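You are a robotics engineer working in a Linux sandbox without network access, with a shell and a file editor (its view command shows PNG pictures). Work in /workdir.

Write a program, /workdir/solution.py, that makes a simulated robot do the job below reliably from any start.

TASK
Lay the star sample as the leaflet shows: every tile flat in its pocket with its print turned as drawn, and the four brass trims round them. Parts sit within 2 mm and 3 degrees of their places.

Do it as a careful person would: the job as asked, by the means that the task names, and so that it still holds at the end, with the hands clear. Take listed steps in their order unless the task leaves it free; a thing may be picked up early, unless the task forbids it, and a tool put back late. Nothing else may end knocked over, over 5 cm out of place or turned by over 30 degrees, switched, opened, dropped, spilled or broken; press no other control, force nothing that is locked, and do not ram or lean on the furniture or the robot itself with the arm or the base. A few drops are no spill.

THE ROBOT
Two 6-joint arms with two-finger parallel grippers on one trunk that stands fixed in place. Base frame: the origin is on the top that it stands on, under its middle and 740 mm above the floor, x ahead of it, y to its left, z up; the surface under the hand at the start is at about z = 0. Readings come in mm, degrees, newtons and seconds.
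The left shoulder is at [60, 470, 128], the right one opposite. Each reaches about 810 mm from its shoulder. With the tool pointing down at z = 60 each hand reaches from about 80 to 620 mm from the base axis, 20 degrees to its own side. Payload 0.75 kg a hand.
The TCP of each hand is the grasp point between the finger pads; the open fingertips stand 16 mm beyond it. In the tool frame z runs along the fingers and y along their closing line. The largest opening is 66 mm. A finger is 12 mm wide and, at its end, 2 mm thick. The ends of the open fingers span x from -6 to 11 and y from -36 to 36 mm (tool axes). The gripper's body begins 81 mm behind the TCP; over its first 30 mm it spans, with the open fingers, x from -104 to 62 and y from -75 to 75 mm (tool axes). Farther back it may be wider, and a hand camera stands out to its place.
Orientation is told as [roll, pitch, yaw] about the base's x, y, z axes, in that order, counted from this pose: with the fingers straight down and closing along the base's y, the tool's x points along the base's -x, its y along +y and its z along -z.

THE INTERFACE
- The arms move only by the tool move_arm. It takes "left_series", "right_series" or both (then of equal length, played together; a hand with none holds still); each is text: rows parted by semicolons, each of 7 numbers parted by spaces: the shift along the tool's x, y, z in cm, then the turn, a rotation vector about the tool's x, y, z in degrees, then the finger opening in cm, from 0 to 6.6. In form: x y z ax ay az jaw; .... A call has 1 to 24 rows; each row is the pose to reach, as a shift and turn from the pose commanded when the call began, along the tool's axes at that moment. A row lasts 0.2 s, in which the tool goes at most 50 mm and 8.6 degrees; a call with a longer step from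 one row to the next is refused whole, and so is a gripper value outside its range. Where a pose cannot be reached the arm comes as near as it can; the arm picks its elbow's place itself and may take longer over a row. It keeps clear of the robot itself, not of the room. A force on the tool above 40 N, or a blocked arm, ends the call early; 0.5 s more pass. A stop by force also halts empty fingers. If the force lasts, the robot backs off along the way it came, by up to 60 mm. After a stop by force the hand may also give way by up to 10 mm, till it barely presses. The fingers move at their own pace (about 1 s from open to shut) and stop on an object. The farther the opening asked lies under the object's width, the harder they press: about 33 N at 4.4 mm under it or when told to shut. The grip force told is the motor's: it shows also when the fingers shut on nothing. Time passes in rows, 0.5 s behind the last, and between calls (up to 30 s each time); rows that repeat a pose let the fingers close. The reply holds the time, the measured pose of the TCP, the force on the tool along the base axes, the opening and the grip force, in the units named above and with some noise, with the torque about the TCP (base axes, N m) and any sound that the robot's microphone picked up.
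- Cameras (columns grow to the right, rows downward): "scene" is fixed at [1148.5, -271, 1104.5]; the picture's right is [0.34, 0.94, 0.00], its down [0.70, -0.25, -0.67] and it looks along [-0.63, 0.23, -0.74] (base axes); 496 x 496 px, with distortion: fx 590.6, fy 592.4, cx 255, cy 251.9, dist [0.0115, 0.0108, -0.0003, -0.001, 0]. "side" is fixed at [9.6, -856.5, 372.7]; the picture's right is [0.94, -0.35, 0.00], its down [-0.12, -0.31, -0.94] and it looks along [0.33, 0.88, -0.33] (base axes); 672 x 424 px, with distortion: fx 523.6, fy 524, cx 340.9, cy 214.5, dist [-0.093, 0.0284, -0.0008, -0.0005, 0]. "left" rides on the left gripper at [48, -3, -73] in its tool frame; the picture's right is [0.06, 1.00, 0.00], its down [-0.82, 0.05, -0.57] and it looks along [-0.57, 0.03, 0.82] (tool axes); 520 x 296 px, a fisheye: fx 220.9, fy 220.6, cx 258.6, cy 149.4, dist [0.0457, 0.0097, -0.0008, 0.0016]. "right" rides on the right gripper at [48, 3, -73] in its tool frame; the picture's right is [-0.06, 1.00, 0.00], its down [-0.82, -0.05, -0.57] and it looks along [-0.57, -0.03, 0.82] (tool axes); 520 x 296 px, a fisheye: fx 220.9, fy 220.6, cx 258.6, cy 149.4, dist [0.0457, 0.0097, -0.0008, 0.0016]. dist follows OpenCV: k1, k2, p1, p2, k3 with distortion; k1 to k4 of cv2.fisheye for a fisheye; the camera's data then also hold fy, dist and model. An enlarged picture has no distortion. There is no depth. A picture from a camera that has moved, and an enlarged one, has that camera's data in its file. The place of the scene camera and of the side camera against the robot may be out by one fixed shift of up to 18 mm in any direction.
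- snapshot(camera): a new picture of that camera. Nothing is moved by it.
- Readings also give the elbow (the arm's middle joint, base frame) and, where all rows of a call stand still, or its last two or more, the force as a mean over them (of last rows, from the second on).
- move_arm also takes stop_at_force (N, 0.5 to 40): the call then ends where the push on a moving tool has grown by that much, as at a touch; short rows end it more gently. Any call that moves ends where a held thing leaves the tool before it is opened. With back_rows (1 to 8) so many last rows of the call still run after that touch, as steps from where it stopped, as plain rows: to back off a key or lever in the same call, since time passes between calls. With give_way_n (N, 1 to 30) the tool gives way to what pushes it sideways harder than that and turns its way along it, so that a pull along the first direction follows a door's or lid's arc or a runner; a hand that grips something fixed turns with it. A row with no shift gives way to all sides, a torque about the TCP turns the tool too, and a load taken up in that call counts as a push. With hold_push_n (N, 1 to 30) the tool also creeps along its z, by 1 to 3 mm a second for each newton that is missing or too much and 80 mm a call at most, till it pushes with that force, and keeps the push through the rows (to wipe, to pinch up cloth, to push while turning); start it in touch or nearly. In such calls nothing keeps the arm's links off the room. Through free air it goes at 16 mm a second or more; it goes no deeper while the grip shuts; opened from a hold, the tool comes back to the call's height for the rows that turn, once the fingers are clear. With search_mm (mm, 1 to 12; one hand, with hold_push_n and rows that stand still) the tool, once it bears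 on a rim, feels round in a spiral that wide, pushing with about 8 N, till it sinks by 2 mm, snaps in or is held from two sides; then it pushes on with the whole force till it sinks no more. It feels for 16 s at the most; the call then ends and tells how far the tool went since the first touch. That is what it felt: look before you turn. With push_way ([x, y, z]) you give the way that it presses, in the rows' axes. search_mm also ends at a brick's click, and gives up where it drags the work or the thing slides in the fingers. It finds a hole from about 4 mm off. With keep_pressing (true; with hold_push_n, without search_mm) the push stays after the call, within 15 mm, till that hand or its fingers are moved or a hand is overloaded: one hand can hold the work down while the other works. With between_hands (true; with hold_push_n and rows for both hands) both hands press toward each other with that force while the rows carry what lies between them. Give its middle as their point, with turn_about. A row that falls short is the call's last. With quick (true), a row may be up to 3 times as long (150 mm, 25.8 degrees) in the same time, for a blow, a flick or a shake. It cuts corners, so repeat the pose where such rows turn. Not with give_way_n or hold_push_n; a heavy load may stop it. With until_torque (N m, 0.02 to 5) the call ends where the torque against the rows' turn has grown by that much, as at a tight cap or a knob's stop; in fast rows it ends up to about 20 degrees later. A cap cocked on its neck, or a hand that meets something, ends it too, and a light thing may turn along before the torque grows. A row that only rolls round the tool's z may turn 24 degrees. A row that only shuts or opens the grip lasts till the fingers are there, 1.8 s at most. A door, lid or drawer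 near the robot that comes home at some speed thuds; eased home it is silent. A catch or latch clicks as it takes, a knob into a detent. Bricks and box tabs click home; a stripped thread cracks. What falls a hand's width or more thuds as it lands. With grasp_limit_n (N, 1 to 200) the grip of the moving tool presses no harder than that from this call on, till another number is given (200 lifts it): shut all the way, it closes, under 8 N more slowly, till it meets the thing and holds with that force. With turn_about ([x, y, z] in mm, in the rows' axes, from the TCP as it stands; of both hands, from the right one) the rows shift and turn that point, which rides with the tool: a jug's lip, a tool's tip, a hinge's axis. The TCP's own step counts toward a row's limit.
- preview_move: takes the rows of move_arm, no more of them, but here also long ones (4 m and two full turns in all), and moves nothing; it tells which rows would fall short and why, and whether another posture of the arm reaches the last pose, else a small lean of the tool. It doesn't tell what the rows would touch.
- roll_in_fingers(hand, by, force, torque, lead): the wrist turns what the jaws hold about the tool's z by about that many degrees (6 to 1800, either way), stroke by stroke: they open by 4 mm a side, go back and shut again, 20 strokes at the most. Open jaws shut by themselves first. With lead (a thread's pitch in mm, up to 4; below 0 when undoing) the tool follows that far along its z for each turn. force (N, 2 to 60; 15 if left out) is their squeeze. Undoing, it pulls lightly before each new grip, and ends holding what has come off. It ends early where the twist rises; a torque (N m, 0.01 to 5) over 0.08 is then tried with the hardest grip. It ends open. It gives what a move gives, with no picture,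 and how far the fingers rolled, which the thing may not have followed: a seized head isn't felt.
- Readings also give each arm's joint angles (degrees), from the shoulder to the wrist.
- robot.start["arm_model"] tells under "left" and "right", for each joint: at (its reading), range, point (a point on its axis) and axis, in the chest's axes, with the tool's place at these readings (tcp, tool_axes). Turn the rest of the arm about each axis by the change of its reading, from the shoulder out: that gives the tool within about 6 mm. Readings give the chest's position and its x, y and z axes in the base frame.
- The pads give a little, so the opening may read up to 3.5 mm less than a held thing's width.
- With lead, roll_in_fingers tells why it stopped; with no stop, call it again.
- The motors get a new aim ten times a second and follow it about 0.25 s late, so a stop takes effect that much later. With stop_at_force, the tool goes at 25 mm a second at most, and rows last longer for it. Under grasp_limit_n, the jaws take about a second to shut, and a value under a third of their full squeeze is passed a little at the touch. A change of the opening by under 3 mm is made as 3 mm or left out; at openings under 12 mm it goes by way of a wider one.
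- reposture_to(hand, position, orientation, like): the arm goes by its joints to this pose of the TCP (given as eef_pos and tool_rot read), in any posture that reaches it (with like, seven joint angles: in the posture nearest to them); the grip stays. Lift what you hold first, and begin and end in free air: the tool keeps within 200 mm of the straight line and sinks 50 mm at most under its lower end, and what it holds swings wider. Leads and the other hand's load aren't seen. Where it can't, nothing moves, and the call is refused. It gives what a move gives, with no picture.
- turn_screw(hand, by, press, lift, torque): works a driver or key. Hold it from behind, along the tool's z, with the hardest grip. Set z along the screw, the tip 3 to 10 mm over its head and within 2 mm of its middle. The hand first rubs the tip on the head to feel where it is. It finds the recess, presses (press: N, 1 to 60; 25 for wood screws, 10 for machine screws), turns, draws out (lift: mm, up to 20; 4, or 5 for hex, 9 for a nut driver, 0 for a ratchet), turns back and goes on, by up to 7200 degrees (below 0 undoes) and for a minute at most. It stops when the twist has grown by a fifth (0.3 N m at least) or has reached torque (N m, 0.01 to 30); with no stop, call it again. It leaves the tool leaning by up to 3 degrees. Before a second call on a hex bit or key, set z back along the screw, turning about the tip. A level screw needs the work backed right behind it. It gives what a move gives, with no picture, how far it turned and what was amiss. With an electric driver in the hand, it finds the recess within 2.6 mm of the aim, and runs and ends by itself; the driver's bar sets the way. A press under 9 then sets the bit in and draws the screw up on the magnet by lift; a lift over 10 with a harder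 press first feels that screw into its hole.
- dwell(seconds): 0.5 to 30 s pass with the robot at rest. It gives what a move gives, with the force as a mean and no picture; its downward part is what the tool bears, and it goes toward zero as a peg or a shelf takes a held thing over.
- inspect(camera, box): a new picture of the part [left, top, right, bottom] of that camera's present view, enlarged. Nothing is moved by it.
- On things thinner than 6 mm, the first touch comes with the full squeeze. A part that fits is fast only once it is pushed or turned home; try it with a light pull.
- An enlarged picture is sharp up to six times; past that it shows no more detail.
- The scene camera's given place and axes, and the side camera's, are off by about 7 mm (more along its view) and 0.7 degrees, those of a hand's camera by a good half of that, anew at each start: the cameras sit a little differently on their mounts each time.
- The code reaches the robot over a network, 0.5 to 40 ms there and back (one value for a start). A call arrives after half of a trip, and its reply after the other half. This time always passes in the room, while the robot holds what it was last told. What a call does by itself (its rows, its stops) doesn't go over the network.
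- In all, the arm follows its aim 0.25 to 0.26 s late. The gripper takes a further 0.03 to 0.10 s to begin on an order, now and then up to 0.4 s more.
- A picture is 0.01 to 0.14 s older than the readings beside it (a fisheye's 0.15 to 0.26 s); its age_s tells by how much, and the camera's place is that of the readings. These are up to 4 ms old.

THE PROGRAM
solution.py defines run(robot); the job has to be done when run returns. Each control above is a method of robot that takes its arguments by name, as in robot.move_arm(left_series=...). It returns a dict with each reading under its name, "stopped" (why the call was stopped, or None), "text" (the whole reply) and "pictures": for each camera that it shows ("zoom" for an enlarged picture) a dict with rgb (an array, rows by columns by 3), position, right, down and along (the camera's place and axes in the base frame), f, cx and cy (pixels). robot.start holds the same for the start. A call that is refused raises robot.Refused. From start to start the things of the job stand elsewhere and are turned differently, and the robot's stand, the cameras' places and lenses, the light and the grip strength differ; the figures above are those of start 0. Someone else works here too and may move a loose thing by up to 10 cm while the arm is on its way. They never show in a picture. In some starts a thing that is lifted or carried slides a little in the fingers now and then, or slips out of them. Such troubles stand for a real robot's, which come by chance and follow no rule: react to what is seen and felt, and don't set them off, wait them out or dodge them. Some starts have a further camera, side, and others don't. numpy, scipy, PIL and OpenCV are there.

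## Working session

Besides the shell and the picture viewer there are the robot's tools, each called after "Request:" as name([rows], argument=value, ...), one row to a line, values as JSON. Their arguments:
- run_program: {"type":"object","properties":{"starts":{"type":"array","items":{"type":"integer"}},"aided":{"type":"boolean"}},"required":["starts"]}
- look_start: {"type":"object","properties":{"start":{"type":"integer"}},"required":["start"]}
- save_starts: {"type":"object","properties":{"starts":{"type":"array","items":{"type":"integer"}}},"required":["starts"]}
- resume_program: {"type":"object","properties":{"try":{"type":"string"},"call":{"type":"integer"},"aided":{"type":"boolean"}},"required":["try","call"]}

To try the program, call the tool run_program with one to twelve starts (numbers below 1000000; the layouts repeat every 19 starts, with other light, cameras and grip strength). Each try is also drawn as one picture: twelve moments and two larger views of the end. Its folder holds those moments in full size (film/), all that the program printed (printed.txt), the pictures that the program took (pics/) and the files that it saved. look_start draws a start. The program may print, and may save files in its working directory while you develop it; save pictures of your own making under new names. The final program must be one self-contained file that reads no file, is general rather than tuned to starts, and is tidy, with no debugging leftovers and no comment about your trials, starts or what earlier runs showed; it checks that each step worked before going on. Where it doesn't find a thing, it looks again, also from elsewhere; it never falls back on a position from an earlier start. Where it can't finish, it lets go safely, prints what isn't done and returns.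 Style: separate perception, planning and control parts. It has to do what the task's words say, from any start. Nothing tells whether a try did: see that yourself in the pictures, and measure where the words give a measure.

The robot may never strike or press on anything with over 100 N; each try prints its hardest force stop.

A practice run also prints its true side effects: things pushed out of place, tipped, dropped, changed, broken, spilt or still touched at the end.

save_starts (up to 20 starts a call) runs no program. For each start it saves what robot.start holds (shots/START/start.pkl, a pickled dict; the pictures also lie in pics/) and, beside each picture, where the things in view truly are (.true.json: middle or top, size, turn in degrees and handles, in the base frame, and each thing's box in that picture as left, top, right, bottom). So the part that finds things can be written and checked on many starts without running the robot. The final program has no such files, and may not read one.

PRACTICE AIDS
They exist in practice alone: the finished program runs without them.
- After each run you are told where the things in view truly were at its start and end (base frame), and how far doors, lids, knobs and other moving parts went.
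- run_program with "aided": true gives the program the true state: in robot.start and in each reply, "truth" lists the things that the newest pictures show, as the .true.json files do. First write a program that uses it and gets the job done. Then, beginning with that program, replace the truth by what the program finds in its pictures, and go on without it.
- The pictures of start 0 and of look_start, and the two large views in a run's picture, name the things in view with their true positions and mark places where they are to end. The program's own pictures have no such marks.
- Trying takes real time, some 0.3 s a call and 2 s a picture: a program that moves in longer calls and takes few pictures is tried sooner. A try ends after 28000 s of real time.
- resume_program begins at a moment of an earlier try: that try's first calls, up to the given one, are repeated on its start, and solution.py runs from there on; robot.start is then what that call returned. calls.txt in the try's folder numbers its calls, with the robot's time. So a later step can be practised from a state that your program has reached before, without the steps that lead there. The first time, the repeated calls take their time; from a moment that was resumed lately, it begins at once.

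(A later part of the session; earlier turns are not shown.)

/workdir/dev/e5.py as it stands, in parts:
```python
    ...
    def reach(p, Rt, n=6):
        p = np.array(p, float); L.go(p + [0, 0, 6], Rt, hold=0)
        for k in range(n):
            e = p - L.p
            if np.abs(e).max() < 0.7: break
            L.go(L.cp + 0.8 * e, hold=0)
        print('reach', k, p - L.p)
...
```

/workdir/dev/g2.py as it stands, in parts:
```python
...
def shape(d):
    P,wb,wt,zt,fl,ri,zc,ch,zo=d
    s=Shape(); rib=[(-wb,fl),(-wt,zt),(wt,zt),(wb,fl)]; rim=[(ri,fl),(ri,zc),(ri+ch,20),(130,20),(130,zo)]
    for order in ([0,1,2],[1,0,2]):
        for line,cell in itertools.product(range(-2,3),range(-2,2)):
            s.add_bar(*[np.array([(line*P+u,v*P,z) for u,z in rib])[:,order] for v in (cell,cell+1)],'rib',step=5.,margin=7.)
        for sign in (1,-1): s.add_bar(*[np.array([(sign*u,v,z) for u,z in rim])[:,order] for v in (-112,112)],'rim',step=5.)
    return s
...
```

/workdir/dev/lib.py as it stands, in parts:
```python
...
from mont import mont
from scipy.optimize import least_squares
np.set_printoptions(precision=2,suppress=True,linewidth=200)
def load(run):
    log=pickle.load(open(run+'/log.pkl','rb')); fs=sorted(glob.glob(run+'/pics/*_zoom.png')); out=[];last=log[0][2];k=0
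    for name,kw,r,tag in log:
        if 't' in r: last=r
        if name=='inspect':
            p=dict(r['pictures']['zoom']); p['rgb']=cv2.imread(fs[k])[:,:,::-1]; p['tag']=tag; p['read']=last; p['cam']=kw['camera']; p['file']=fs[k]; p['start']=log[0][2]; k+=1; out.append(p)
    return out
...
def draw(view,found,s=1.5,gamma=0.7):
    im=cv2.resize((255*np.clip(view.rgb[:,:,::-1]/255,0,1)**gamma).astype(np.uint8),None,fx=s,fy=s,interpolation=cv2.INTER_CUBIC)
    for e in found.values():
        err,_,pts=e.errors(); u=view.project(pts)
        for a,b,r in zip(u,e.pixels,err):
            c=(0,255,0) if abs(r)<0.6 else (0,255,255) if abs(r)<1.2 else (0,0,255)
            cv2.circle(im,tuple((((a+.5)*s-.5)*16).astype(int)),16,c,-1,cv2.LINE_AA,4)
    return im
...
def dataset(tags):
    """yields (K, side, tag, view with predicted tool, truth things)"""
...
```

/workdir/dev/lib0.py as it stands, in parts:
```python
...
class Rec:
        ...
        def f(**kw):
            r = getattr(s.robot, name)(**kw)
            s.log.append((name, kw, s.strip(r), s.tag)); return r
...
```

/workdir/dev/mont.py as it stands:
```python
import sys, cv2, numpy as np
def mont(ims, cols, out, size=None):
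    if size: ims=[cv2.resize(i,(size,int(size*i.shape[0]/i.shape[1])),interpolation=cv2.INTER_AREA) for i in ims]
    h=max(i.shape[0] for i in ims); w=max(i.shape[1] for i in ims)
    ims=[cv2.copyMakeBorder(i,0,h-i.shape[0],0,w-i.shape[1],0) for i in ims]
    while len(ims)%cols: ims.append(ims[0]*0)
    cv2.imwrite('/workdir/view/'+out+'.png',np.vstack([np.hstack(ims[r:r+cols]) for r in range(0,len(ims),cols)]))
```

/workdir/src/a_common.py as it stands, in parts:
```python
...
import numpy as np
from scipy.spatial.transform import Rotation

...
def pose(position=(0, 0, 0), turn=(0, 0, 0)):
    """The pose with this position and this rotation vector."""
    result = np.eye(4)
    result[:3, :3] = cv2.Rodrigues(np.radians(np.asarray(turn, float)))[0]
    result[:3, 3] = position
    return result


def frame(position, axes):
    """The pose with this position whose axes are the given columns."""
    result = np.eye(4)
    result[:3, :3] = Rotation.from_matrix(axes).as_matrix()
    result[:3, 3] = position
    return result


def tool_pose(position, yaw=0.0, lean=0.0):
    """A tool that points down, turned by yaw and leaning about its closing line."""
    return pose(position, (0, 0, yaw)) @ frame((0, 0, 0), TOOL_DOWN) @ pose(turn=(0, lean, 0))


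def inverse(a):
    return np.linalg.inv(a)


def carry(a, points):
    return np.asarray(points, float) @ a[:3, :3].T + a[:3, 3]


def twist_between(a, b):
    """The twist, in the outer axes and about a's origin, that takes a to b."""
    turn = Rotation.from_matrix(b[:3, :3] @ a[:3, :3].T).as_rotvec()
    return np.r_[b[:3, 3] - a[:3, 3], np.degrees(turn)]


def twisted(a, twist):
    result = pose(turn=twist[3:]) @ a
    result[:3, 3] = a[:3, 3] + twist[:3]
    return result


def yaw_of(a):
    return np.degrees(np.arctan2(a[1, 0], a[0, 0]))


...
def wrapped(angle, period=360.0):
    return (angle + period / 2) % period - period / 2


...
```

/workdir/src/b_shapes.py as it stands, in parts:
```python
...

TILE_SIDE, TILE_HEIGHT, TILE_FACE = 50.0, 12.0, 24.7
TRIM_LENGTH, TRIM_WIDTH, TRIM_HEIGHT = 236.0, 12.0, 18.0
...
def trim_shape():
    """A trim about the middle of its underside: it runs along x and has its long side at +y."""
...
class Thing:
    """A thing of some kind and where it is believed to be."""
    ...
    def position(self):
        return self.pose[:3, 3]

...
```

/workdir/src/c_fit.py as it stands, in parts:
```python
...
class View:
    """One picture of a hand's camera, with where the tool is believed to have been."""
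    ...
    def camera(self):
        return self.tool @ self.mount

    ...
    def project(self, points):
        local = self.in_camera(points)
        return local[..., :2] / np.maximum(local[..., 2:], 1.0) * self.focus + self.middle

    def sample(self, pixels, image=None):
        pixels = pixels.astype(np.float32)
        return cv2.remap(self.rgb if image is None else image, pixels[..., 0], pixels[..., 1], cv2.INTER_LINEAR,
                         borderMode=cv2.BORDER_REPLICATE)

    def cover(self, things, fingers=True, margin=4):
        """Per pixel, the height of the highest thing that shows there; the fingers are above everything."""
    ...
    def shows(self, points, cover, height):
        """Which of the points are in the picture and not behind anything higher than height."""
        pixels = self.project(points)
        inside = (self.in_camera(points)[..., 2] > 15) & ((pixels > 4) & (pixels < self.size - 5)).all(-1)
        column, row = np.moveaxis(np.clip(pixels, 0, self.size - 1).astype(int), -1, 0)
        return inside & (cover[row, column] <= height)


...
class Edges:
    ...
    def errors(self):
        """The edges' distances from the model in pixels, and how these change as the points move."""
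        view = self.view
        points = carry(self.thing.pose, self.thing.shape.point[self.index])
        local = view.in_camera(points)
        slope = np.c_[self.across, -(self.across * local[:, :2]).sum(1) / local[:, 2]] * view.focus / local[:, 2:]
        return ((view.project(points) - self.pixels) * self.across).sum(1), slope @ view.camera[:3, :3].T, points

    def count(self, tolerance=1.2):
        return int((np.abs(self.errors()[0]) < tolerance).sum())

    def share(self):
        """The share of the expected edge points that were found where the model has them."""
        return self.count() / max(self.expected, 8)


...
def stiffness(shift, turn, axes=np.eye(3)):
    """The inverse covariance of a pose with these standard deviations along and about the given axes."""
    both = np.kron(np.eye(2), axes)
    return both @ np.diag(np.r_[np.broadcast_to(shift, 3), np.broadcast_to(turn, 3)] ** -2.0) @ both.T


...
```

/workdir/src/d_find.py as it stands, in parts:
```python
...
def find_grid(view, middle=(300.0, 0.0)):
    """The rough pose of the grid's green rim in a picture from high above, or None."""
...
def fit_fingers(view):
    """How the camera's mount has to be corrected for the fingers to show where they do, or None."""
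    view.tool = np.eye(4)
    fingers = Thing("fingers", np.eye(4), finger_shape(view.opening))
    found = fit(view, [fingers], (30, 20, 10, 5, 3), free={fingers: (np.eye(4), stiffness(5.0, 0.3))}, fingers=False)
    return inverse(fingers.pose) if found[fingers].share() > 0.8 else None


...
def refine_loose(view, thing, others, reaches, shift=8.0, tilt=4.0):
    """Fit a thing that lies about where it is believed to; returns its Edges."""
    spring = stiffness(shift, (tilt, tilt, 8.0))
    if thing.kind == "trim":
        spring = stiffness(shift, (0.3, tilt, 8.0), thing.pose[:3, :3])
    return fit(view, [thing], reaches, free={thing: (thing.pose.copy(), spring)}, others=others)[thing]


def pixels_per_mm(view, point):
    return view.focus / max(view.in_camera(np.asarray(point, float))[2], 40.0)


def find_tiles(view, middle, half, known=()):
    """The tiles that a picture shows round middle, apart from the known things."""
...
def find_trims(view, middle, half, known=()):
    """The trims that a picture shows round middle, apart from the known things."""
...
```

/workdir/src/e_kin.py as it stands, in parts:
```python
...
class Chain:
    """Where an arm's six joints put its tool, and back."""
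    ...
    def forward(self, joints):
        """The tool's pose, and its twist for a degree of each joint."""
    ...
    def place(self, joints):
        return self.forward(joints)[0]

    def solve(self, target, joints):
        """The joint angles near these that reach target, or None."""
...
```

View /workdir/view/t2.png

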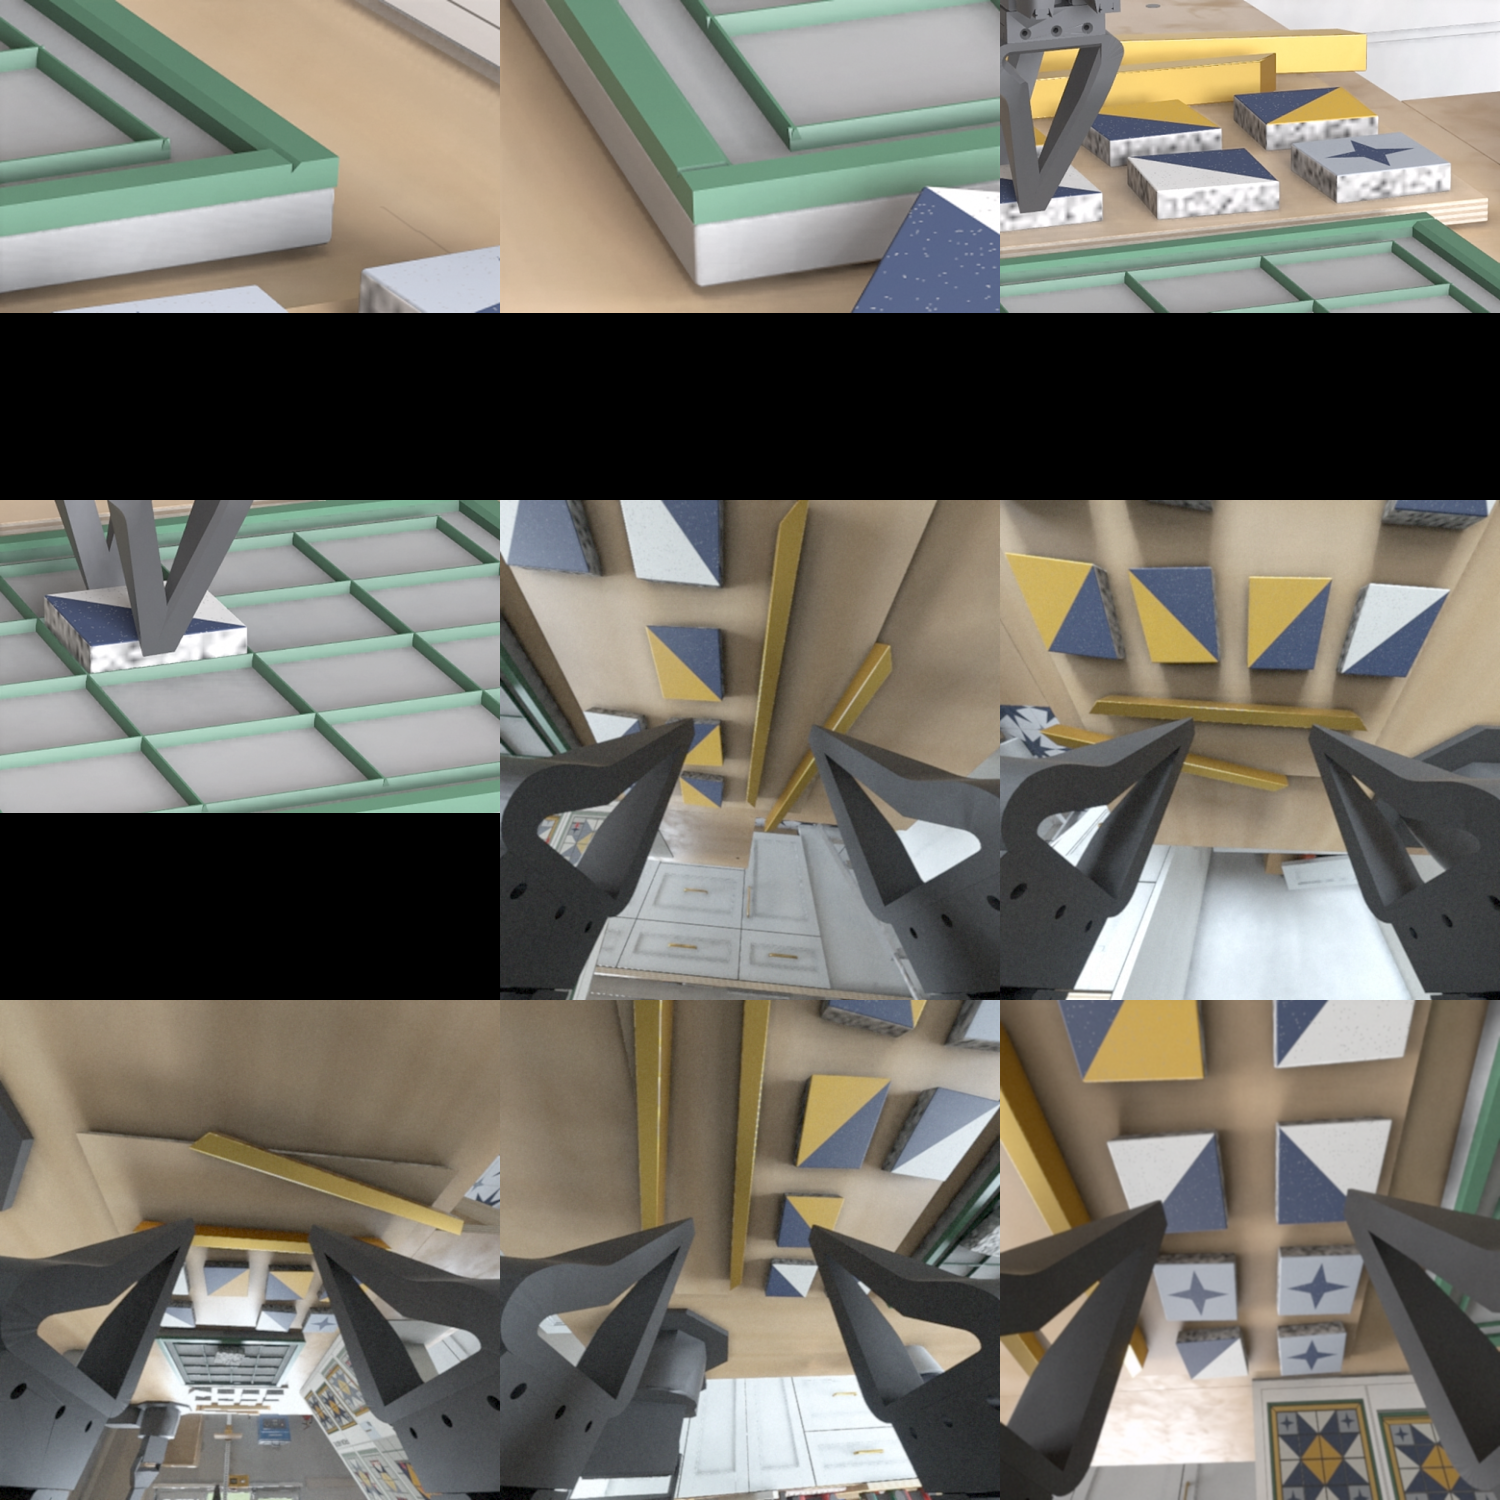

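```bash
cd /workdir/dev && cat > t3.py <<'E'
from lib import *
rows=[]
for K,side,tag,v,tr in dataset(['gridhi','grid','tile','over2']):
    g=Thing('grid',v.G.copy())
    if tag in('gridhi','grid'): fit(v,[g],(6,4,3,2),tool=stiffness(5,1))
    for x in tr[1:]:
        k=x['name'].split()[0]; t=Thing(k,pose((*x['centre'][:2],12),(0,0,x['yaw']+180*(k=='centre'))))
        if v.shows(carry(t.pose,t.shape.point),v.cover([]),30).mean()<0.9: continue
        d=t.position-v.camera[:3,3]; ang=np.degrees(np.arccos(-d[2]/np.linalg.norm(d)))
        if ang>50: continue
        sc=pixels_per_mm(v,t.position); e=refine_loose(v,t,[],[max(2.5,sc*r) for r in (4,2.5,1.5,1)],tilt=0.3)
        if e.share()>0.7: rows.append((['gridhi','grid','tile','over2'].index(tag),['centre','point','corner'].index(k),-d[2]-12,t.position[2]-12,ang,e.share(),sc))
R=np.array(rows)
for a in range(4):
    for k in range(3):
        r=R[(R[:,0]==a)&(R[:,1]==k)]
        if len(r): print(a,k,len(r),'h',r[:,2].mean().round(),'dz',np.median(r[:,3]).round(2),r[:,3].std().round(2),'half',np.median(24.7*(1+r[:,3]/r[:,2])).round(2),'share',r[:,5].mean().round(2),'px/mm',r[:,6].mean().round(2))
E
python t3.py
```

```text
0 0 4 h 267.0 dz -1.23 2.38 half 24.58 share 0.96 px/mm 1.04
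0 1 29 h 268.0 dz 1.76 1.49 half 24.86 share 0.97 px/mm 1.05
0 2 3 h 266.0 dz -0.25 2.18 half 24.68 share 0.99 px/mm 0.75
2 0 6 h 127.0 dz -0.34 0.68 half 24.63 share 0.95 px/mm 1.76
2 1 14 h 134.0 dz 1.18 1.5 half 24.92 share 0.94 px/mm 1.81
2 2 9 h 135.0 dz 1.25 1.5 half 24.93 share 0.99 px/mm 1.5
3 0 29 h 300.0 dz 0.08 2.63 half 24.71 share 0.94 px/mm 1.32
3 1 37 h 302.0 dz 2.45 2.47 half 24.9 share 0.98 px/mm 1.43
3 2 16 h 301.0 dz 3.55 3.54 half 24.99 share 0.98 px/mm 1.13
```

```bash
cd /workdir/dev && sed -i 's/50.0, 12.0, 24.7/50.0, 12.0, 24.85/' ../src/b_shapes.py && cat > t4.py <<'E'
from lib import *
import lib
def shape(d):
    lib.TRIM_LENGTH,lib.TRIM_WIDTH,lib.TRIM_HEIGHT=d; return trim_shape()
V=[];over={}
for K,side,tag,v,tr in dataset(['over','over2','tile','trim']):
    mid=(330,300 if side=='left' else -300)
    if tag=='over':
        tiles=find_tiles(v,mid,200); over[K,side]=[t for t in find_trims(v,mid,230,tiles) if abs(wrapped(yaw_of(t.pose),180))<2.5 and abs(t.position[0]-342)<12]
    tl=[Thing(k,pose((*x['centre'][:2],12),(0,0,x['yaw']+180*(k=='centre')))) for x in tr[1:] for k in [x['name'].split()[0]]]
    tl=[t for t in tl if v.shows(carry(t.pose,t.shape.point),v.cover([]),30).mean()>0.8 and np.linalg.norm(t.position-v.camera[:3,3])<1.5*v.camera[2,3] and t.position[1]*mid[1]>0]
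    if len(tl)>2: fit(v,tl,(6,4,3,2),tool=stiffness(2,.4),free={t:(t.pose.copy(),stiffness((1,1,.05),(.05,.05,1))) for t in tl})
    for t in over[K,side]: V.append((tag,v,pose((342,t.position[1],12),(0,0,0 if side=='left' else 180)),tl))
d=np.array([238,12,18.])
for it in range(5):
    sh=shape(d); dP=[(shape(d+0.001*np.eye(3)[k]).point-sh.point)/0.001 for k in range(3)]
    H=np.eye(3)*.1; b=np.zeros(3); E=[];F=[]
    for tag,v,T,tl in V:
        t=Thing('trim',T.copy(),sh); sc=pixels_per_mm(v,t.position); f=fit(v,[t],[max(2.5,sc*r) for r in (10,6,4,2.5,1.5)],free={t:(T,stiffness((10,10,.05),(.05,.05,5)))},others=tl); e=f[t]; 
        if e.count()<30: continue
        err,sl,pts=e.errors(); F.append((tag,v,f))
        A=np.c_[sl[:,:2],np.radians(np.cross(pts-t.position,sl))[:,2]]; B=np.array([(sl*(x[e.index]@t.pose[:3,:3].T)).sum(1) for x in dP]).T
        w=1/(1+(err/1.5)**2)**2; A*=w[:,None]**.5; B*=w[:,None]**.5; r=err*w**.5
        Q,_=np.linalg.qr(A); B-=Q@(Q.T@B); H+=B.T@B; b-=B.T@r; E.append(err)
    d=d+np.linalg.solve(H,b); print(d,len(F), np.median(abs(np.concatenate(E))), np.mean([list(f.values())[0].share() for _,_,f in F]))
ims=[draw(v,f,1.5)[:520,130:650] for tag,v,f in F if tag=='over2'][:3]+[draw(v,f,1.5)[:520,130:650] for tag,v,f in F if tag=='trim'][:3]+[draw(v,f,1) for tag,v,f in F if tag=='tile'][:3]
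mont(ims,3,'t4')
E
python t4.py
```

```text
[236.89  11.41  18.06] 71 0.39493120993948616 0.7087553326572984
[235.92  11.04  18.41] 71 0.267704824024322 0.7468313294161917
[235.4   10.82  18.63] 71 0.26964495990037984 0.7569631037127854
[235.    10.67  18.81] 71 0.26882022463083255 0.7580365664243279
[234.71  10.56  18.94] 71 0.27012648397360584 0.7582202837031192
```

View /workdir/view/t4.png

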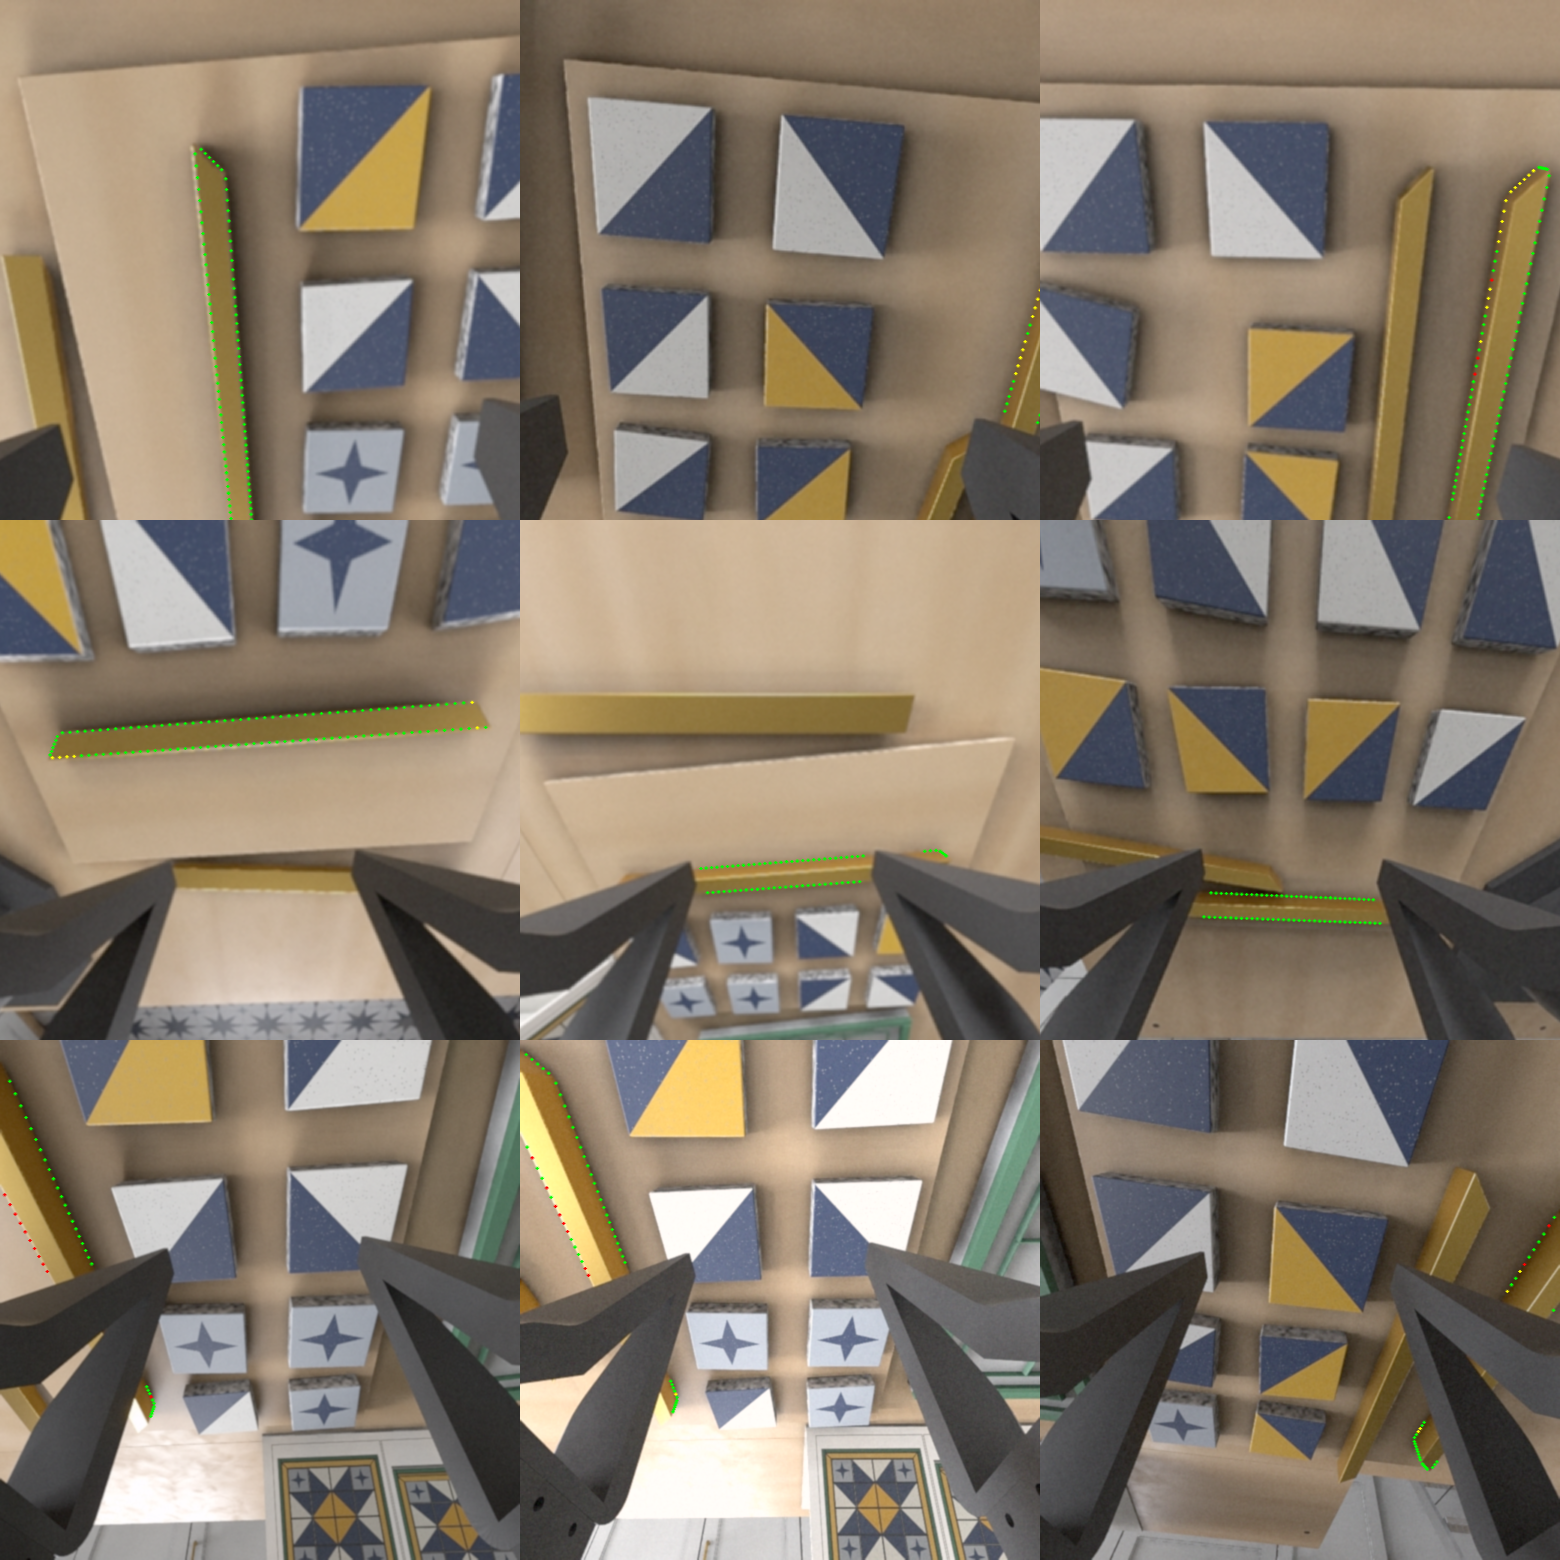

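```bash
cd /workdir/src && cat > g_arm.py <<'E'
# ======================================================================================================
# Control: one soft arm and its camera
# ======================================================================================================

WIDE, CLOSE = (112, 0, 408, 296), (150, 0, 370, 220)
FULL_OPENING = 66.0


class Interrupted(Exception):
    """A move ended early: the hand met something, or lost what it held."""


class Arm:
    """Brings the fingers to poses in the room, allowing for the joints' offsets and their friction.

    A joint only follows once its command is some way ahead. That lag is learned for either direction and
    taken up before each move; afterwards the command returns to the middle of the slack, so nothing creeps.
    """

    def __init__(self, robot, side):
        self.robot, self.side, self.outward = robot, side, 1 if side == "left" else -1
        self.chain = Chain(robot.start, side)
        self.offsets, self.drift, self.lag = np.zeros(6), np.zeros(6), np.zeros((2, 6))
        self.mounts, self.mount_error, self.white = {}, np.eye(4), np.ones(3)
        self.opening, self.held, self.grasp = FULL_OPENING, None, None
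        self.read(robot.start)
        self.command = self.reading

    def read(self, reply):
        def value(name):
            return np.array(reply[f"{self.side}_{name}"], float)
        axes = Rotation.from_euler("xyz", value("tool_rot"), degrees=True).as_matrix() @ TOOL_DOWN
        self.reading, self.all_joints = frame(value("eef_pos"), axes), value("joint angles")
        joints = self.chain.solve(self.reading, self.all_joints[Chain.JOINTS])
        self.joints = self.all_joints[Chain.JOINTS] if joints is None else joints
        self.width, self.force = float(value("grip_width")), value("contact_force")

    @property
    def tool(self):
        """Where the tool is believed to be in truth."""
        return twisted(self.chain.place(self.joints + self.offsets), self.drift)

    def locate(self, tool):
        """Take it that the tool is now at this pose."""
        self.drift = twist_between(self.chain.place(self.joints + self.offsets), tool)

    def joints_for(self, tool):
        joints = self.chain.reach(twisted(tool, -self.drift))
        return None if joints is None else joints - self.offsets

    def look(self, box=WIDE):
        picture = self.robot.inspect(camera=self.side, box=list(box))["pictures"]["zoom"]
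        if box not in self.mounts:
            axes = np.transpose([picture["right"], picture["down"], picture["along"]])
            self.mounts[box] = inverse(self.reading) @ frame(picture["position"], axes)
            self.mounts[box][:3, 3] = next(iter(self.mounts.values()))[:3, 3]
        return View(picture, self.mount_error @ self.mounts[box], self.tool, self.width, self.white)

    def send(self, poses, **options):
        """Command these poses, one row each."""
        for first in range(0, len(poses), 20):
            part, back = poses[first:first + 20], inverse(self.command)
            twists = [twist_between(np.eye(4), back @ each) for each in part]
            rows = "; ".join(" ".join(f"{v:.4f}" for v in (*t[:3] / 10, *t[3:], self.opening / 10)) for t in twists)
            reply = self.robot.move_arm(**{f"{self.side}_series": rows}, **options)
            self.read(reply)
            self.command = part[-1]
            if reply["stopped"]:
                self.command = self.chain.place(self.joints + self.lag.mean(0))
                raise Interrupted(reply["stopped"])

    def line(self, start, end, pace):
        """The rows of a straight, eased way between two sets of joint angles."""
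        a, b = self.chain.place(start), self.chain.place(end)
        turn = max(np.abs(end - start)[[0, 5]].sum(), np.linalg.norm(twist_between(a, b)[3:]))
        count = int(max(np.linalg.norm(b[:3, 3] - a[:3, 3]) / pace, turn / 7.0)) + 1
        speeds = np.r_[0.5, np.ones(count - 1), 0.4, 0.1] if count > 1 else np.ones(1)
        rows = []
        for share in np.cumsum(speeds) / speeds.sum():
            rows.append(self.chain.place(start + share * (end - start)))
            rows[-1][:3, 3] = a[:3, 3] + share * (b[:3, 3] - a[:3, 3])
        return rows

    def drive(self, goals, pace=30.0, **options):
        """Run the joints through these readings in turn."""
        rows, start, slack = [], self.joints, self.lag.mean(0)
        for goal in goals:
            moving, rising = np.abs(goal - start) > 0.02, (goal > start).astype(int)
            lag = np.where(moving, self.lag[rising, range(6)], slack)
            rows += [self.chain.place(start + lag), *self.line(start + lag, goal + lag, pace)]
            start = goal
        self.send([*rows, rows[-1], self.chain.place(start + slack)], **options)
        self.lag[rising, range(6)] += 0.5 * moving * np.clip(start - self.joints, -1.0, 1.0)

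    def move(self, *tools, **options):
        """Move the tool through these poses on straight lines."""
        goals = [self.joints_for(tool) for tool in tools]
        if any(goal is None for goal in goals):
            raise Interrupted("out of reach")
        self.drive(goals, **options)

    def miss(self, tool, point):
        return twist_between(self.tool @ pose(point), tool @ pose(point))

    def settle(self, tool, tolerance, point=FINGERTIP, tries=8, pace=8.0):
        """Bring a point of the tool to within tolerance (a twist) of its aim; the wrist does the fine part."""
        for _ in range(tries):
            miss = self.miss(tool, point)
            if (np.abs(miss) <= tolerance).all():
                return True
            now, slope = self.chain.forward(self.joints + self.offsets)
            slope[:3] += np.radians(np.cross(slope[3:].T, now[:3, :3] @ point)).T
            wrist = np.linalg.lstsq(slope[:, 3:] / tolerance[:, None], miss / tolerance, rcond=None)[0]
            if (np.abs(miss - slope[:, 3:] @ wrist) < 0.8 * tolerance).all():
                self.drive([self.joints + np.r_[0, 0, 0, wrist]], pace)
            else:
                self.move(tool, pace=pace)
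        return bool((np.abs(self.miss(tool, point)) <= tolerance).all())

    def grip(self, opening, **options):
        self.opening = opening
        self.send([self.command], **options)

    def reseat(self, tool):
        """Go to a pose in free air by the joints, which also tells again exactly what is commanded."""
        goal = self.joints_for(tool) + self.lag.mean(0)
        self.command = self.chain.place(goal)
        like = self.all_joints.copy()
        like[Chain.JOINTS] = goal
        angles = Rotation.from_matrix(self.command[:3, :3] @ TOOL_DOWN).as_euler("xyz", degrees=True)
        self.read(self.robot.reposture_to(hand=self.side, position=self.command[:3, 3].tolist(),
                                          orientation=angles.tolist(), like=like.tolist()))


E
cd ../dev; python - <<'E'
from lib import *
s=pickle.load(open('../shots/0/start.pkl','rb'))
for side in ('left','right'):
    m=s['arm_model'][side]; c=Chain(s,side); print(side,c.rest,c.range.tolist()); print(np.c_[c.axes,c.points]); print(c.tool[:3])
    for p,yaw in [((300,0,50),0),((300,0,50),90),((450,230,50),0),((230,400,250),0)]:
        p=np.array(p)*(1,1 if side=='left' else -1,1); print(p,yaw,c.solve(tool_pose(p,yaw),c.rest))
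for k in range(19):
    s=pickle.load(open(f'../shots/{k}/start.pkl','rb')); print(k,s['chest position'],Chain(s,'left').points[0],s['left_eef_pos'],s['right_eef_pos'])
E
```

```text
left [ 54.47  29.64  50.53   0.1  101.18  54.01] [[-175.0, 175.0], [-104.0, 70.0], [2.0, 178.0], [-175.0, 175.0], [-105.0, 126.0], [-175.0, 175.0]]
[[  0.     0.    -1.    60.   470.    80.  ]
 [  0.81   0.58   0.    60.   470.   128.  ]
 [  0.81   0.58   0.   176.3  307.1  359.3 ]
 [ -0.57   0.8   -0.17 290.8  146.8  393.5 ]
 [  0.81   0.58  -0.   348.1   66.6  410.6 ]
 [  0.02  -0.02   1.   346.5   68.5  305.9 ]]
[[ -1.     0.01  -0.01 345.2 ]
 [  0.01   1.     0.02  70.2 ]
 [  0.01   0.02  -1.   210.9 ]]
[300   0  50] 0 [62.95 39.43 64.5   0.05 76.1  62.89]
[300   0  50] 90 [ 62.95  39.42  64.52   0.02  76.03 152.9 ]
[450 230  50] 0 [31.6  25.78 88.33  0.03 65.93 31.55]
[230 400 250] 0 [ 22.37 -33.05 115.83   0.02  97.27  22.33]
right [ 50.22   7.5   71.77  -0.04 101.79  49.97] [[-175.0, 175.0], [-104.0, 70.0], [2.0, 178.0], [-175.0, 175.0], [-105.0, 126.0], [-175.0, 175.0]]
[[   0.      0.      1.     60.   -470.     80.  ]
 [  -0.77    0.64    0.     60.   -470.    128.  ]
 [  -0.77    0.64    0.    122.8  -394.5   417.7 ]
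 [   0.63    0.76    0.19  248.5  -243.5   455.  ]
 [  -0.77    0.64   -0.    311.4  -168.    473.6 ]
 [  -0.01   -0.01   -1.    310.2  -169.6   368.9 ]]
[[  -1.     -0.     -0.01  309.2 ]
 [  -0.      1.     -0.01 -171.  ]
 [   0.01   -0.01   -1.    273.9 ]]
[300   0  50] 0 [62.94 39.45 64.46  0.04 76.11 62.89]
[300   0  50] 90 [ 62.95  39.46  64.45  -0.01  76.13 -27.08]
[ 450 -230   50] 0 [31.6  25.8  88.3   0.03 65.93 31.55]
[ 230 -400  250] 0 [ 22.37 -33.03 115.82   0.02  97.26  22.33]
0 [0.0, 0.0, 128.0] [ 60. 470.  80.] [345.2, 70.2, 211.1] [309.1, -171.0, 273.9]
1 [-0.1, -0.0, 127.9] [ 59.9 470.   79.9] [342.0, 85.2, 210.4] [343.0, -239.3, 253.4]
2 [0.2, -0.1, 128.1] [ 60.2 469.9  80.1] [341.8, 85.3, 210.8] [294.5, -195.9, 272.3]
3 [-0.1, -0.2, 128.0] [ 59.9 469.8  80. ] [341.5, 86.0, 210.7] [306.2, -176.9, 266.3]
4 [0.0, -0.1, 128.1] [ 60.  469.9  80.1] [345.7, 67.3, 210.2] [296.1, -193.7, 292.0]
5 [-0.0, 0.1, 128.0] [ 60.  470.1  80. ] [337.5, 102.1, 210.9] [297.3, -190.9, 255.4]
6 [0.0, 0.0, 128.1] [ 60.  470.   80.1] [335.9, 107.7, 211.0] [329.8, -125.9, 261.8]
7 [-0.1, 0.1, 128.2] [ 59.9 470.1  80.2] [333.5, 113.0, 211.5] [290.5, -202.8, 311.4]
8 [-0.1, -0.0, 128.2] [ 59.9 470.   80.2] [336.7, 107.8, 249.7] [341.6, -240.2, 234.0]
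9 [-0.0, -0.1, 128.0] [ 60.  469.9  80. ] [334.1, 112.0, 212.7] [325.3, -137.5, 252.6]
10 [-0.1, -0.0, 128.0] [ 59.9 470.   80. ] [344.0, 76.4, 210.5] [343.4, -238.5, 213.0]
11 [-0.0, 0.1, 128.1] [ 60.  470.1  80.1] [337.3, 101.7, 211.1] [320.2, -146.1, 211.6]
12 [-0.1, -0.1, 128.0] [ 59.9 469.9  80. ] [335.2, 108.2, 211.5] [302.9, -182.1, 268.0]
13 [0.1, 0.2, 127.8] [ 60.1 470.2  79.8] [334.1, 111.7, 211.9] [334.1, -110.1, 248.5]
14 [0.0, 0.0, 127.9] [ 60.  470.   79.9] [337.0, 106.5, 232.1] [395.1, -470.6, 226.6]
15 [0.2, 0.1, 128.0] [ 60.2 470.1  80. ] [334.0, 112.9, 211.5] [333.8, -111.3, 250.8]
16 [0.2, 0.1, 128.2] [ 60.2 470.1  80.2] [350.2, 37.6, 210.4] [355.2, -218.5, 213.2]
17 [-0.0, 0.0, 128.0] [ 60. 470.  80.] [344.9, 72.2, 211.6] [268.7, -231.3, 330.9]
18 [-0.0, 0.1, 128.0] [ 60.  470.1  80. ] [336.5, 106.9, 211.8] [271.2, -97.3, 264.5]
```

```bash
cd /workdir/src && cat >> e_kin.py <<'E'
    def reach(self, target):
        """The joint angles, with the elbow up and within their ranges, that reach target, or None."""
        joints = np.array([0.0, 20.0, 80.0, 0.0, 80.0, 0.0])
        now, aim = self.place(joints)[:2, 3] - self.points[0, :2], target[:2, 3] - self.points[0, :2]
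        joints[0] = wrapped(np.degrees(np.arctan2(*aim[::-1]) - np.arctan2(*now[::-1]))) * np.sign(self.axes[0, 2])
        tool, slope = self.forward(joints)
        joints[5] = wrapped(yaw_of(target) - yaw_of(tool)) * np.sign(slope[5, 5])
        joints = self.solve(target, joints)
        if joints is None:
            return None
        joints = wrapped(joints)
        return joints if ((joints > self.range[:, 0]) & (joints < self.range[:, 1])).all() else None


def calibrate(sightings, grid):
    """The grid's pose and each arm's joint offsets that best explain the sightings.

    A sighting is an arm, its joint readings and its tool's pose against the grid as its camera saw it.
    """
    arms = list(dict.fromkeys(arm for arm, _, _ in sightings))

    def unpack(values):
        return pose((*values[:2], 0), (0, 0, values[2])), dict(zip(arms, values[3:].reshape(-1, 6)))

    def errors(values):
        place, offsets = unpack(values)
        misses = [twist_between(arm.chain.place(joints + offsets[arm]), place @ tool) / (1, 1, 1, 0.25, 0.25, 0.25)
                  for arm, joints, tool in sightings]
        return np.concatenate([*misses, values[3:] / 2.0])

    start = np.r_[grid[:2, 3], yaw_of(grid), np.zeros(6 * len(arms))]
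    return unpack(least_squares(errors, start, loss="soft_l1", f_scale=2.0).x)


E
python - <<'E'
s=open('e_kin.py').read().replace("        return None\n\n\n    def reach","        return None\n\n    def reach"); open('e_kin.py','w').write(s)
s=open('a_common.py').read().replace("from scipy.spatial","from scipy.optimize import least_squares\nfrom scipy.spatial"); open('a_common.py','w').write(s)
E
cd ../dev && cat > wrap.py <<'E'

# ---------------- development wrapper ----------------
import pickle, time, traceback
np.set_printoptions(precision=2, suppress=True, linewidth=200)
class Rec:
    def __init__(s, robot):
        s.robot = robot; s.log = [('start', {}, s.strip(robot.start), None)]; s.start = robot.start; s.Refused = robot.Refused; s.tag = None; s.npic = 0; s.fits = []; s.t = 0
    def strip(s, r):
        d = dict(r); d['pictures'] = {c: {k: v for k, v in p.items() if k != 'rgb'} for c, p in r.get('pictures', {}).items()}
        d.pop('text', None)
        return d
    def __getattr__(s, name):
        def f(**kw):
            r = getattr(s.robot, name)(**kw)
            if name == 'inspect': s.npic += 1
            s.t = r.get('t', s.t)
            s.log.append((name, kw, s.strip(r), s.tag)); return r
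        return f
    def save(s): pickle.dump(s.log, open('log.pkl', 'wb')); pickle.dump(s.fits, open('fits.pkl', 'wb'))
REC = None
def dbg(*a): print('[%d p%d t%.0f]' % (len(REC.log) - 1, REC.npic - 1, REC.t), *a)
_look = Arm.look
def look(self, *a, **k):
    v = _look(self, *a, **k); v.number = REC.npic - 1; v.side = self.side; v.white = self.white; return v
Arm.look = look
_fit = fit
def fit(view, things, *a, **k):
    before = view.tool.copy(); f = _fit(view, things, *a, **k)
    REC.fits.append(dict(n=getattr(view, 'number', -1), side=getattr(view, 'side', None), white=getattr(view, 'white', None), before=before, tool=view.tool.copy(), mount=view.mount, opening=view.opening, things=[(t.kind, t.pose.copy(), f[t].count(), f[t].expected) for t in things]))
    return f
_run = globals().get('experiment') or run
def run(robot):
    global REC
    REC = Rec(robot); t0 = time.process_time()
    try: _run(REC)
    except BaseException: traceback.print_exc(); print(traceback.format_exc()); raise
    finally: print('cpu %.0f s, sim %.0f s, calls %d, pictures %d' % (time.process_time() - t0, REC.t, len(REC.log), REC.npic)); REC.save()
E
cat > x1.py <<'E'
def survey(robot, arms):
    for arm in arms: arm.reseat(tool_pose((*arm.tool[:2, 3], 260)))
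    for arm in arms: arm.move(tool_pose((230, arm.outward * 400, 260)))
    sightings, grid = [], None
    for arm in arms:
        arm.move(tool_pose((230, arm.outward * 30, 230))); view = arm.look(); views = [view]
        g = Thing('grid', find_grid(view))
        fit(view, [g], (20, 14, 10, 6), tool=stiffness(30, 5), paints=['rim']); f = fit(view, [g], (5, 3, 2), tool=stiffness(30, 5))
        X = carry(g.pose, [((i - 1.5) * 53, (j - 1.5) * 53, 14) for i in range(4) for j in range(4)]); X = X[view.shows(X, view.cover([]), 30)]
        w = np.median(view.sample(view.project(X)[None])[0], 0); arm.white = w / w.mean()
        arm.locate(view.tool); seen = [(arm, arm.joints, inverse(g.pose) @ view.tool)]; dbg(arm.side, 'grid', g.position, yaw_of(g.pose), f[g].share())
        for dx, dy, yaw in ((-90, 70, 0), (0, -30, 90), (40, 40, -120)):
            arm.move(tool_pose(g.position + (dx, arm.outward * dy, 110), arm.outward * yaw)); view = arm.look(); views.append(view); b = view.tool
            f = fit(view, [g], (30, 20, 12, 8, 5, 3, 2), tool=stiffness(10, 2)); dbg(twist_between(b, view.tool), f[g].share())
            arm.locate(view.tool); seen.append((arm, arm.joints, inverse(g.pose) @ view.tool))
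        view.rgb = np.mean([v.rgb for v in views], 0); arm.mount_error = fit_fingers(view); dbg('mount', twist_between(np.eye(4), arm.mount_error))
        sightings += [(a, q, T @ inverse(arm.mount_error)) for a, q, T in seen]
        arm.move(tool_pose((230, arm.outward * 400, 260)))
    G, offsets = calibrate(sightings, g.pose)
    for arm in arms: arm.offsets, arm.drift = offsets[arm], np.zeros(6); dbg(arm.side, arm.offsets, arm.lag.ravel())
    dbg('grid', G[:2, 3], yaw_of(G))
    for a, q, T in sightings: dbg(twist_between(a.chain.place(q + a.offsets), G @ T))
    return Thing('grid', G)
E
cat > x2.py <<'E'
def experiment(robot):
    arms = [Arm(robot, s) for s in ('left', 'right')]
    grid = survey(robot, arms); rng = np.random.default_rng(1)
    tol = np.array([.3, .3, .6, 1., 1., .3])
    for arm in arms:
        for k in range(5):
            p = grid.position + (rng.uniform(-80, 80), arm.outward * rng.uniform(-20, 80), 50); yaw = rng.choice([0, 90, -90]); T = tool_pose(p, yaw)
            if arm.joints_for(T) is None: continue
            arm.move(tool_pose(p + (0, 0, 15), yaw)); dbg('arrive', arm.miss(tool_pose(p + (0, 0, 15), yaw), FINGERTIP))
            for rep in range(3):
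                view = arm.look(CLOSE); b = view.tool; f = fit(view, [grid], (12, 8, 5, 3, 2), tool=stiffness(3, .7)); arm.locate(view.tool)
                n = len(robot.log); m0 = arm.miss(T, FINGERTIP); ok = arm.settle(T, tol)
                dbg('   innov', twist_between(b @ pose(FINGERTIP), view.tool @ pose(FINGERTIP)), 'share %.2f' % f[grid].share(), 'miss', m0, 'calls', len(robot.log) - n, ok)
            arm.move(tool_pose(p + (0, 0, 30), yaw))
        dbg(arm.lag.ravel())
        arm.move(tool_pose((230, arm.outward * 400, 260))); arm.drift = np.zeros(6)
E
cat ../src/[a-z]_*.py x1.py x2.py wrap.py > ../solution.py
```

```text
(no output)
```

Request:
run_program(starts=[9])

```text
start 9: the program crashed; ended at 42 s after 19 calls; force stops 0; side effects: none; picture: runs/010_start9/film.png
truly, at the start (base frame, mm): tile setting grid middle [326.0, 56.0, 10.0], turned -173.0 degrees; point tile middle [235.0, 266.0, 18.0], turned 179.0 degrees; point tile middle [307.0, 265.0, 18.0], turned 0.0 degrees; point tile middle [379.0, 263.0, 18.0], turned 176.0 degrees; corner tile middle [451.0, 262.0, 18.0], turned 1.0 degrees; point tile middle [237.0, 344.0, 18.0], turned -91.0 degrees; centre tile middle [309.0, 343.0, 18.0], turned 91.0 degrees; centre tile middle [381.0, 341.0, 18.0], turned -177.0 degrees; centre tile middle [453.0, 340.0, 18.0], turned 87.0 degrees; point tile middle [232.0, -142.0, 18.0], turned 0.0 degrees; point tile middle [304.0, -142.0, 18.0], turned 89.0 degrees; corner tile middle [376.0, -142.0, 18.0], turned 178.0 degrees; corner tile middle [448.0, -142.0, 18.0], turned 92.0 degrees; centre tile middle [232.0, -220.0, 18.0], turned 177.0 degrees; point tile middle [304.0, -220.0, 18.0], turned 180.0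 degrees; corner tile middle [376.0, -220.0, 18.0], turned 87.0 degrees
truly, at the end (base frame, mm): tile setting grid middle [326.0, 56.0, 10.0], turned -173.0 degrees; point tile middle [235.0, 266.0, 18.0], turned 179.0 degrees; point tile middle [307.0, 265.0, 18.0], turned 0.0 degrees; point tile middle [379.0, 263.0, 18.0], turned 176.0 degrees; corner tile middle [451.0, 262.0, 18.0], turned 1.0 degrees; point tile middle [237.0, 344.0, 18.0], turned -91.0 degrees; centre tile middle [309.0, 343.0, 18.0], turned 91.0 degrees; centre tile middle [381.0, 341.0, 18.0], turned -177.0 degrees; centre tile middle [453.0, 340.0, 18.0], turned 87.0 degrees; point tile middle [232.0, -142.0, 18.0], turned 0.0 degrees; point tile middle [304.0, -142.0, 18.0], turned 89.0 degrees; corner tile middle [376.0, -142.0, 18.0], turned 178.0 degrees; corner tile middle [448.0, -142.0, 18.0], turned 92.0 degrees; centre tile middle [232.0, -220.0, 18.0], turned 177.0 degrees; point tile middle [304.0, -220.0, 18.0], turned 180.0 degrees; corner tile middle [376.0, -220.0, 18.0], turned 87.0 degrees
d [306.  75.   0.] 8.0 0.8142076502732241
[8 p1 t16] [ 2.48  2.15 -1.6   1.14  0.19 -2.49] 0.9230769230769231
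[10 p2 t20] [-0.1   0.39 -0.61  1.39  0.74  1.36] 0.9679054054054054
[13 p3 t29] [ 1.28  3.53  0.68 -0.74  0.5  -0.52] 0.9235294117647059
[13 p3 t29] mount [ 0.43  0.05 -6.27 -0.03 -0.36 -0.05]
[17 p4 t39] right grid [330.  48.   0.] 4.0 0.7477931904161412
[19 p5 t42] [ 0.71  1.22  0.98  0.27  0.23 -0.27] 0.9223300970873787
Traceback (most recent call last):
  File "solution.py", line 852, in run
    try: _run(REC)
         ~~~~^^^^^
  File "solution.py", line 804, in experiment
    grid = survey(robot, arms); rng = np.random.default_rng(1)
  File "solution.py", line 791, in survey
    arm.move(tool_pose(g.position + (dx, arm.outward * dy, 110), arm.outward * yaw)); view = arm.look(); views.append(view); b = view.tool
    ~~~~~~~~^^^^^^^^^^^^^^^^^^^^^^^^^^^^^^^^^^^^^^^^^^^^^^^^^^^^^^^^^^^^^^^^^^^^^^^^
  File "solution.py", line 743, in move
    raise Interrupted("out of reach")
<run_path>.Interrupted: out of reach
Traceback (most recent call last):
  File "solution.py", line 852, in run
    try: _run(REC)
         ~~~~^^^^^
  File "solution.py", line 804, in experiment
    grid = survey(robot, arms); rng = np.random.default_rng(1)
  File "solution.py", line 791, in survey
    arm.move(tool_pose(g.position + (dx, arm.outward * dy, 110), arm.outward * yaw)); view = arm.look(); views.append(view); b = view.tool
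    ~~~~~~~~^^^^^^^^^^^^^^^^^^^^^^^^^^^^^^^^^^^^^^^^^^^^^^^^^^^^^^^^^^^^^^^^^^^^^^^^
  File "solution.py", line 743, in move
    raise Interrupted("out of reach")
<run_path>.Interrupted: out of reach

cpu 1 s, sim 42 s, calls 20, pictures 6
Traceback (most recent call last):
  File "solution.py", line 852, in run
    try: _run(REC)
         ~~~~^^^^^
  File "solution.py", line 804, in experiment
    grid = survey(robot, arms); rng = np.random.default_rng(1)
  File "solution.py", line 791, in survey
    arm.move(tool_pose(g.position + (dx, arm.outward * dy, 110), arm.outward * yaw)); view = arm.look(); views.append(view); b = view.tool
    ~~~~~~~~^^^^^^^^^^^^^^^^^^^^^^^^^^^^^^^^^^^^^^^^^^^^^^^^^^^^^^^^^^^^^^^^^^^^^^^^
  File "solution.py", line 743, in move
    raise Interrupted("out of reach")
<run_path>.Interrupted: out of reach
```

```bash
cd /workdir/dev && sed -i 's/((-90, 70, 0), (0, -30, 90), (40, 40, -120))/((-90, 70, 0), (-10, 40, 90), (40, 80, -120))/' x1.py && sed -i 's/except BaseException: traceback.print_exc(); print(traceback.format_exc()); raise/except Exception: print(traceback.format_exc())/' wrap.py && cat ../src/[a-z]_*.py x1.py x2.py wrap.py > ../solution.py
```

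```text
(no output)
```

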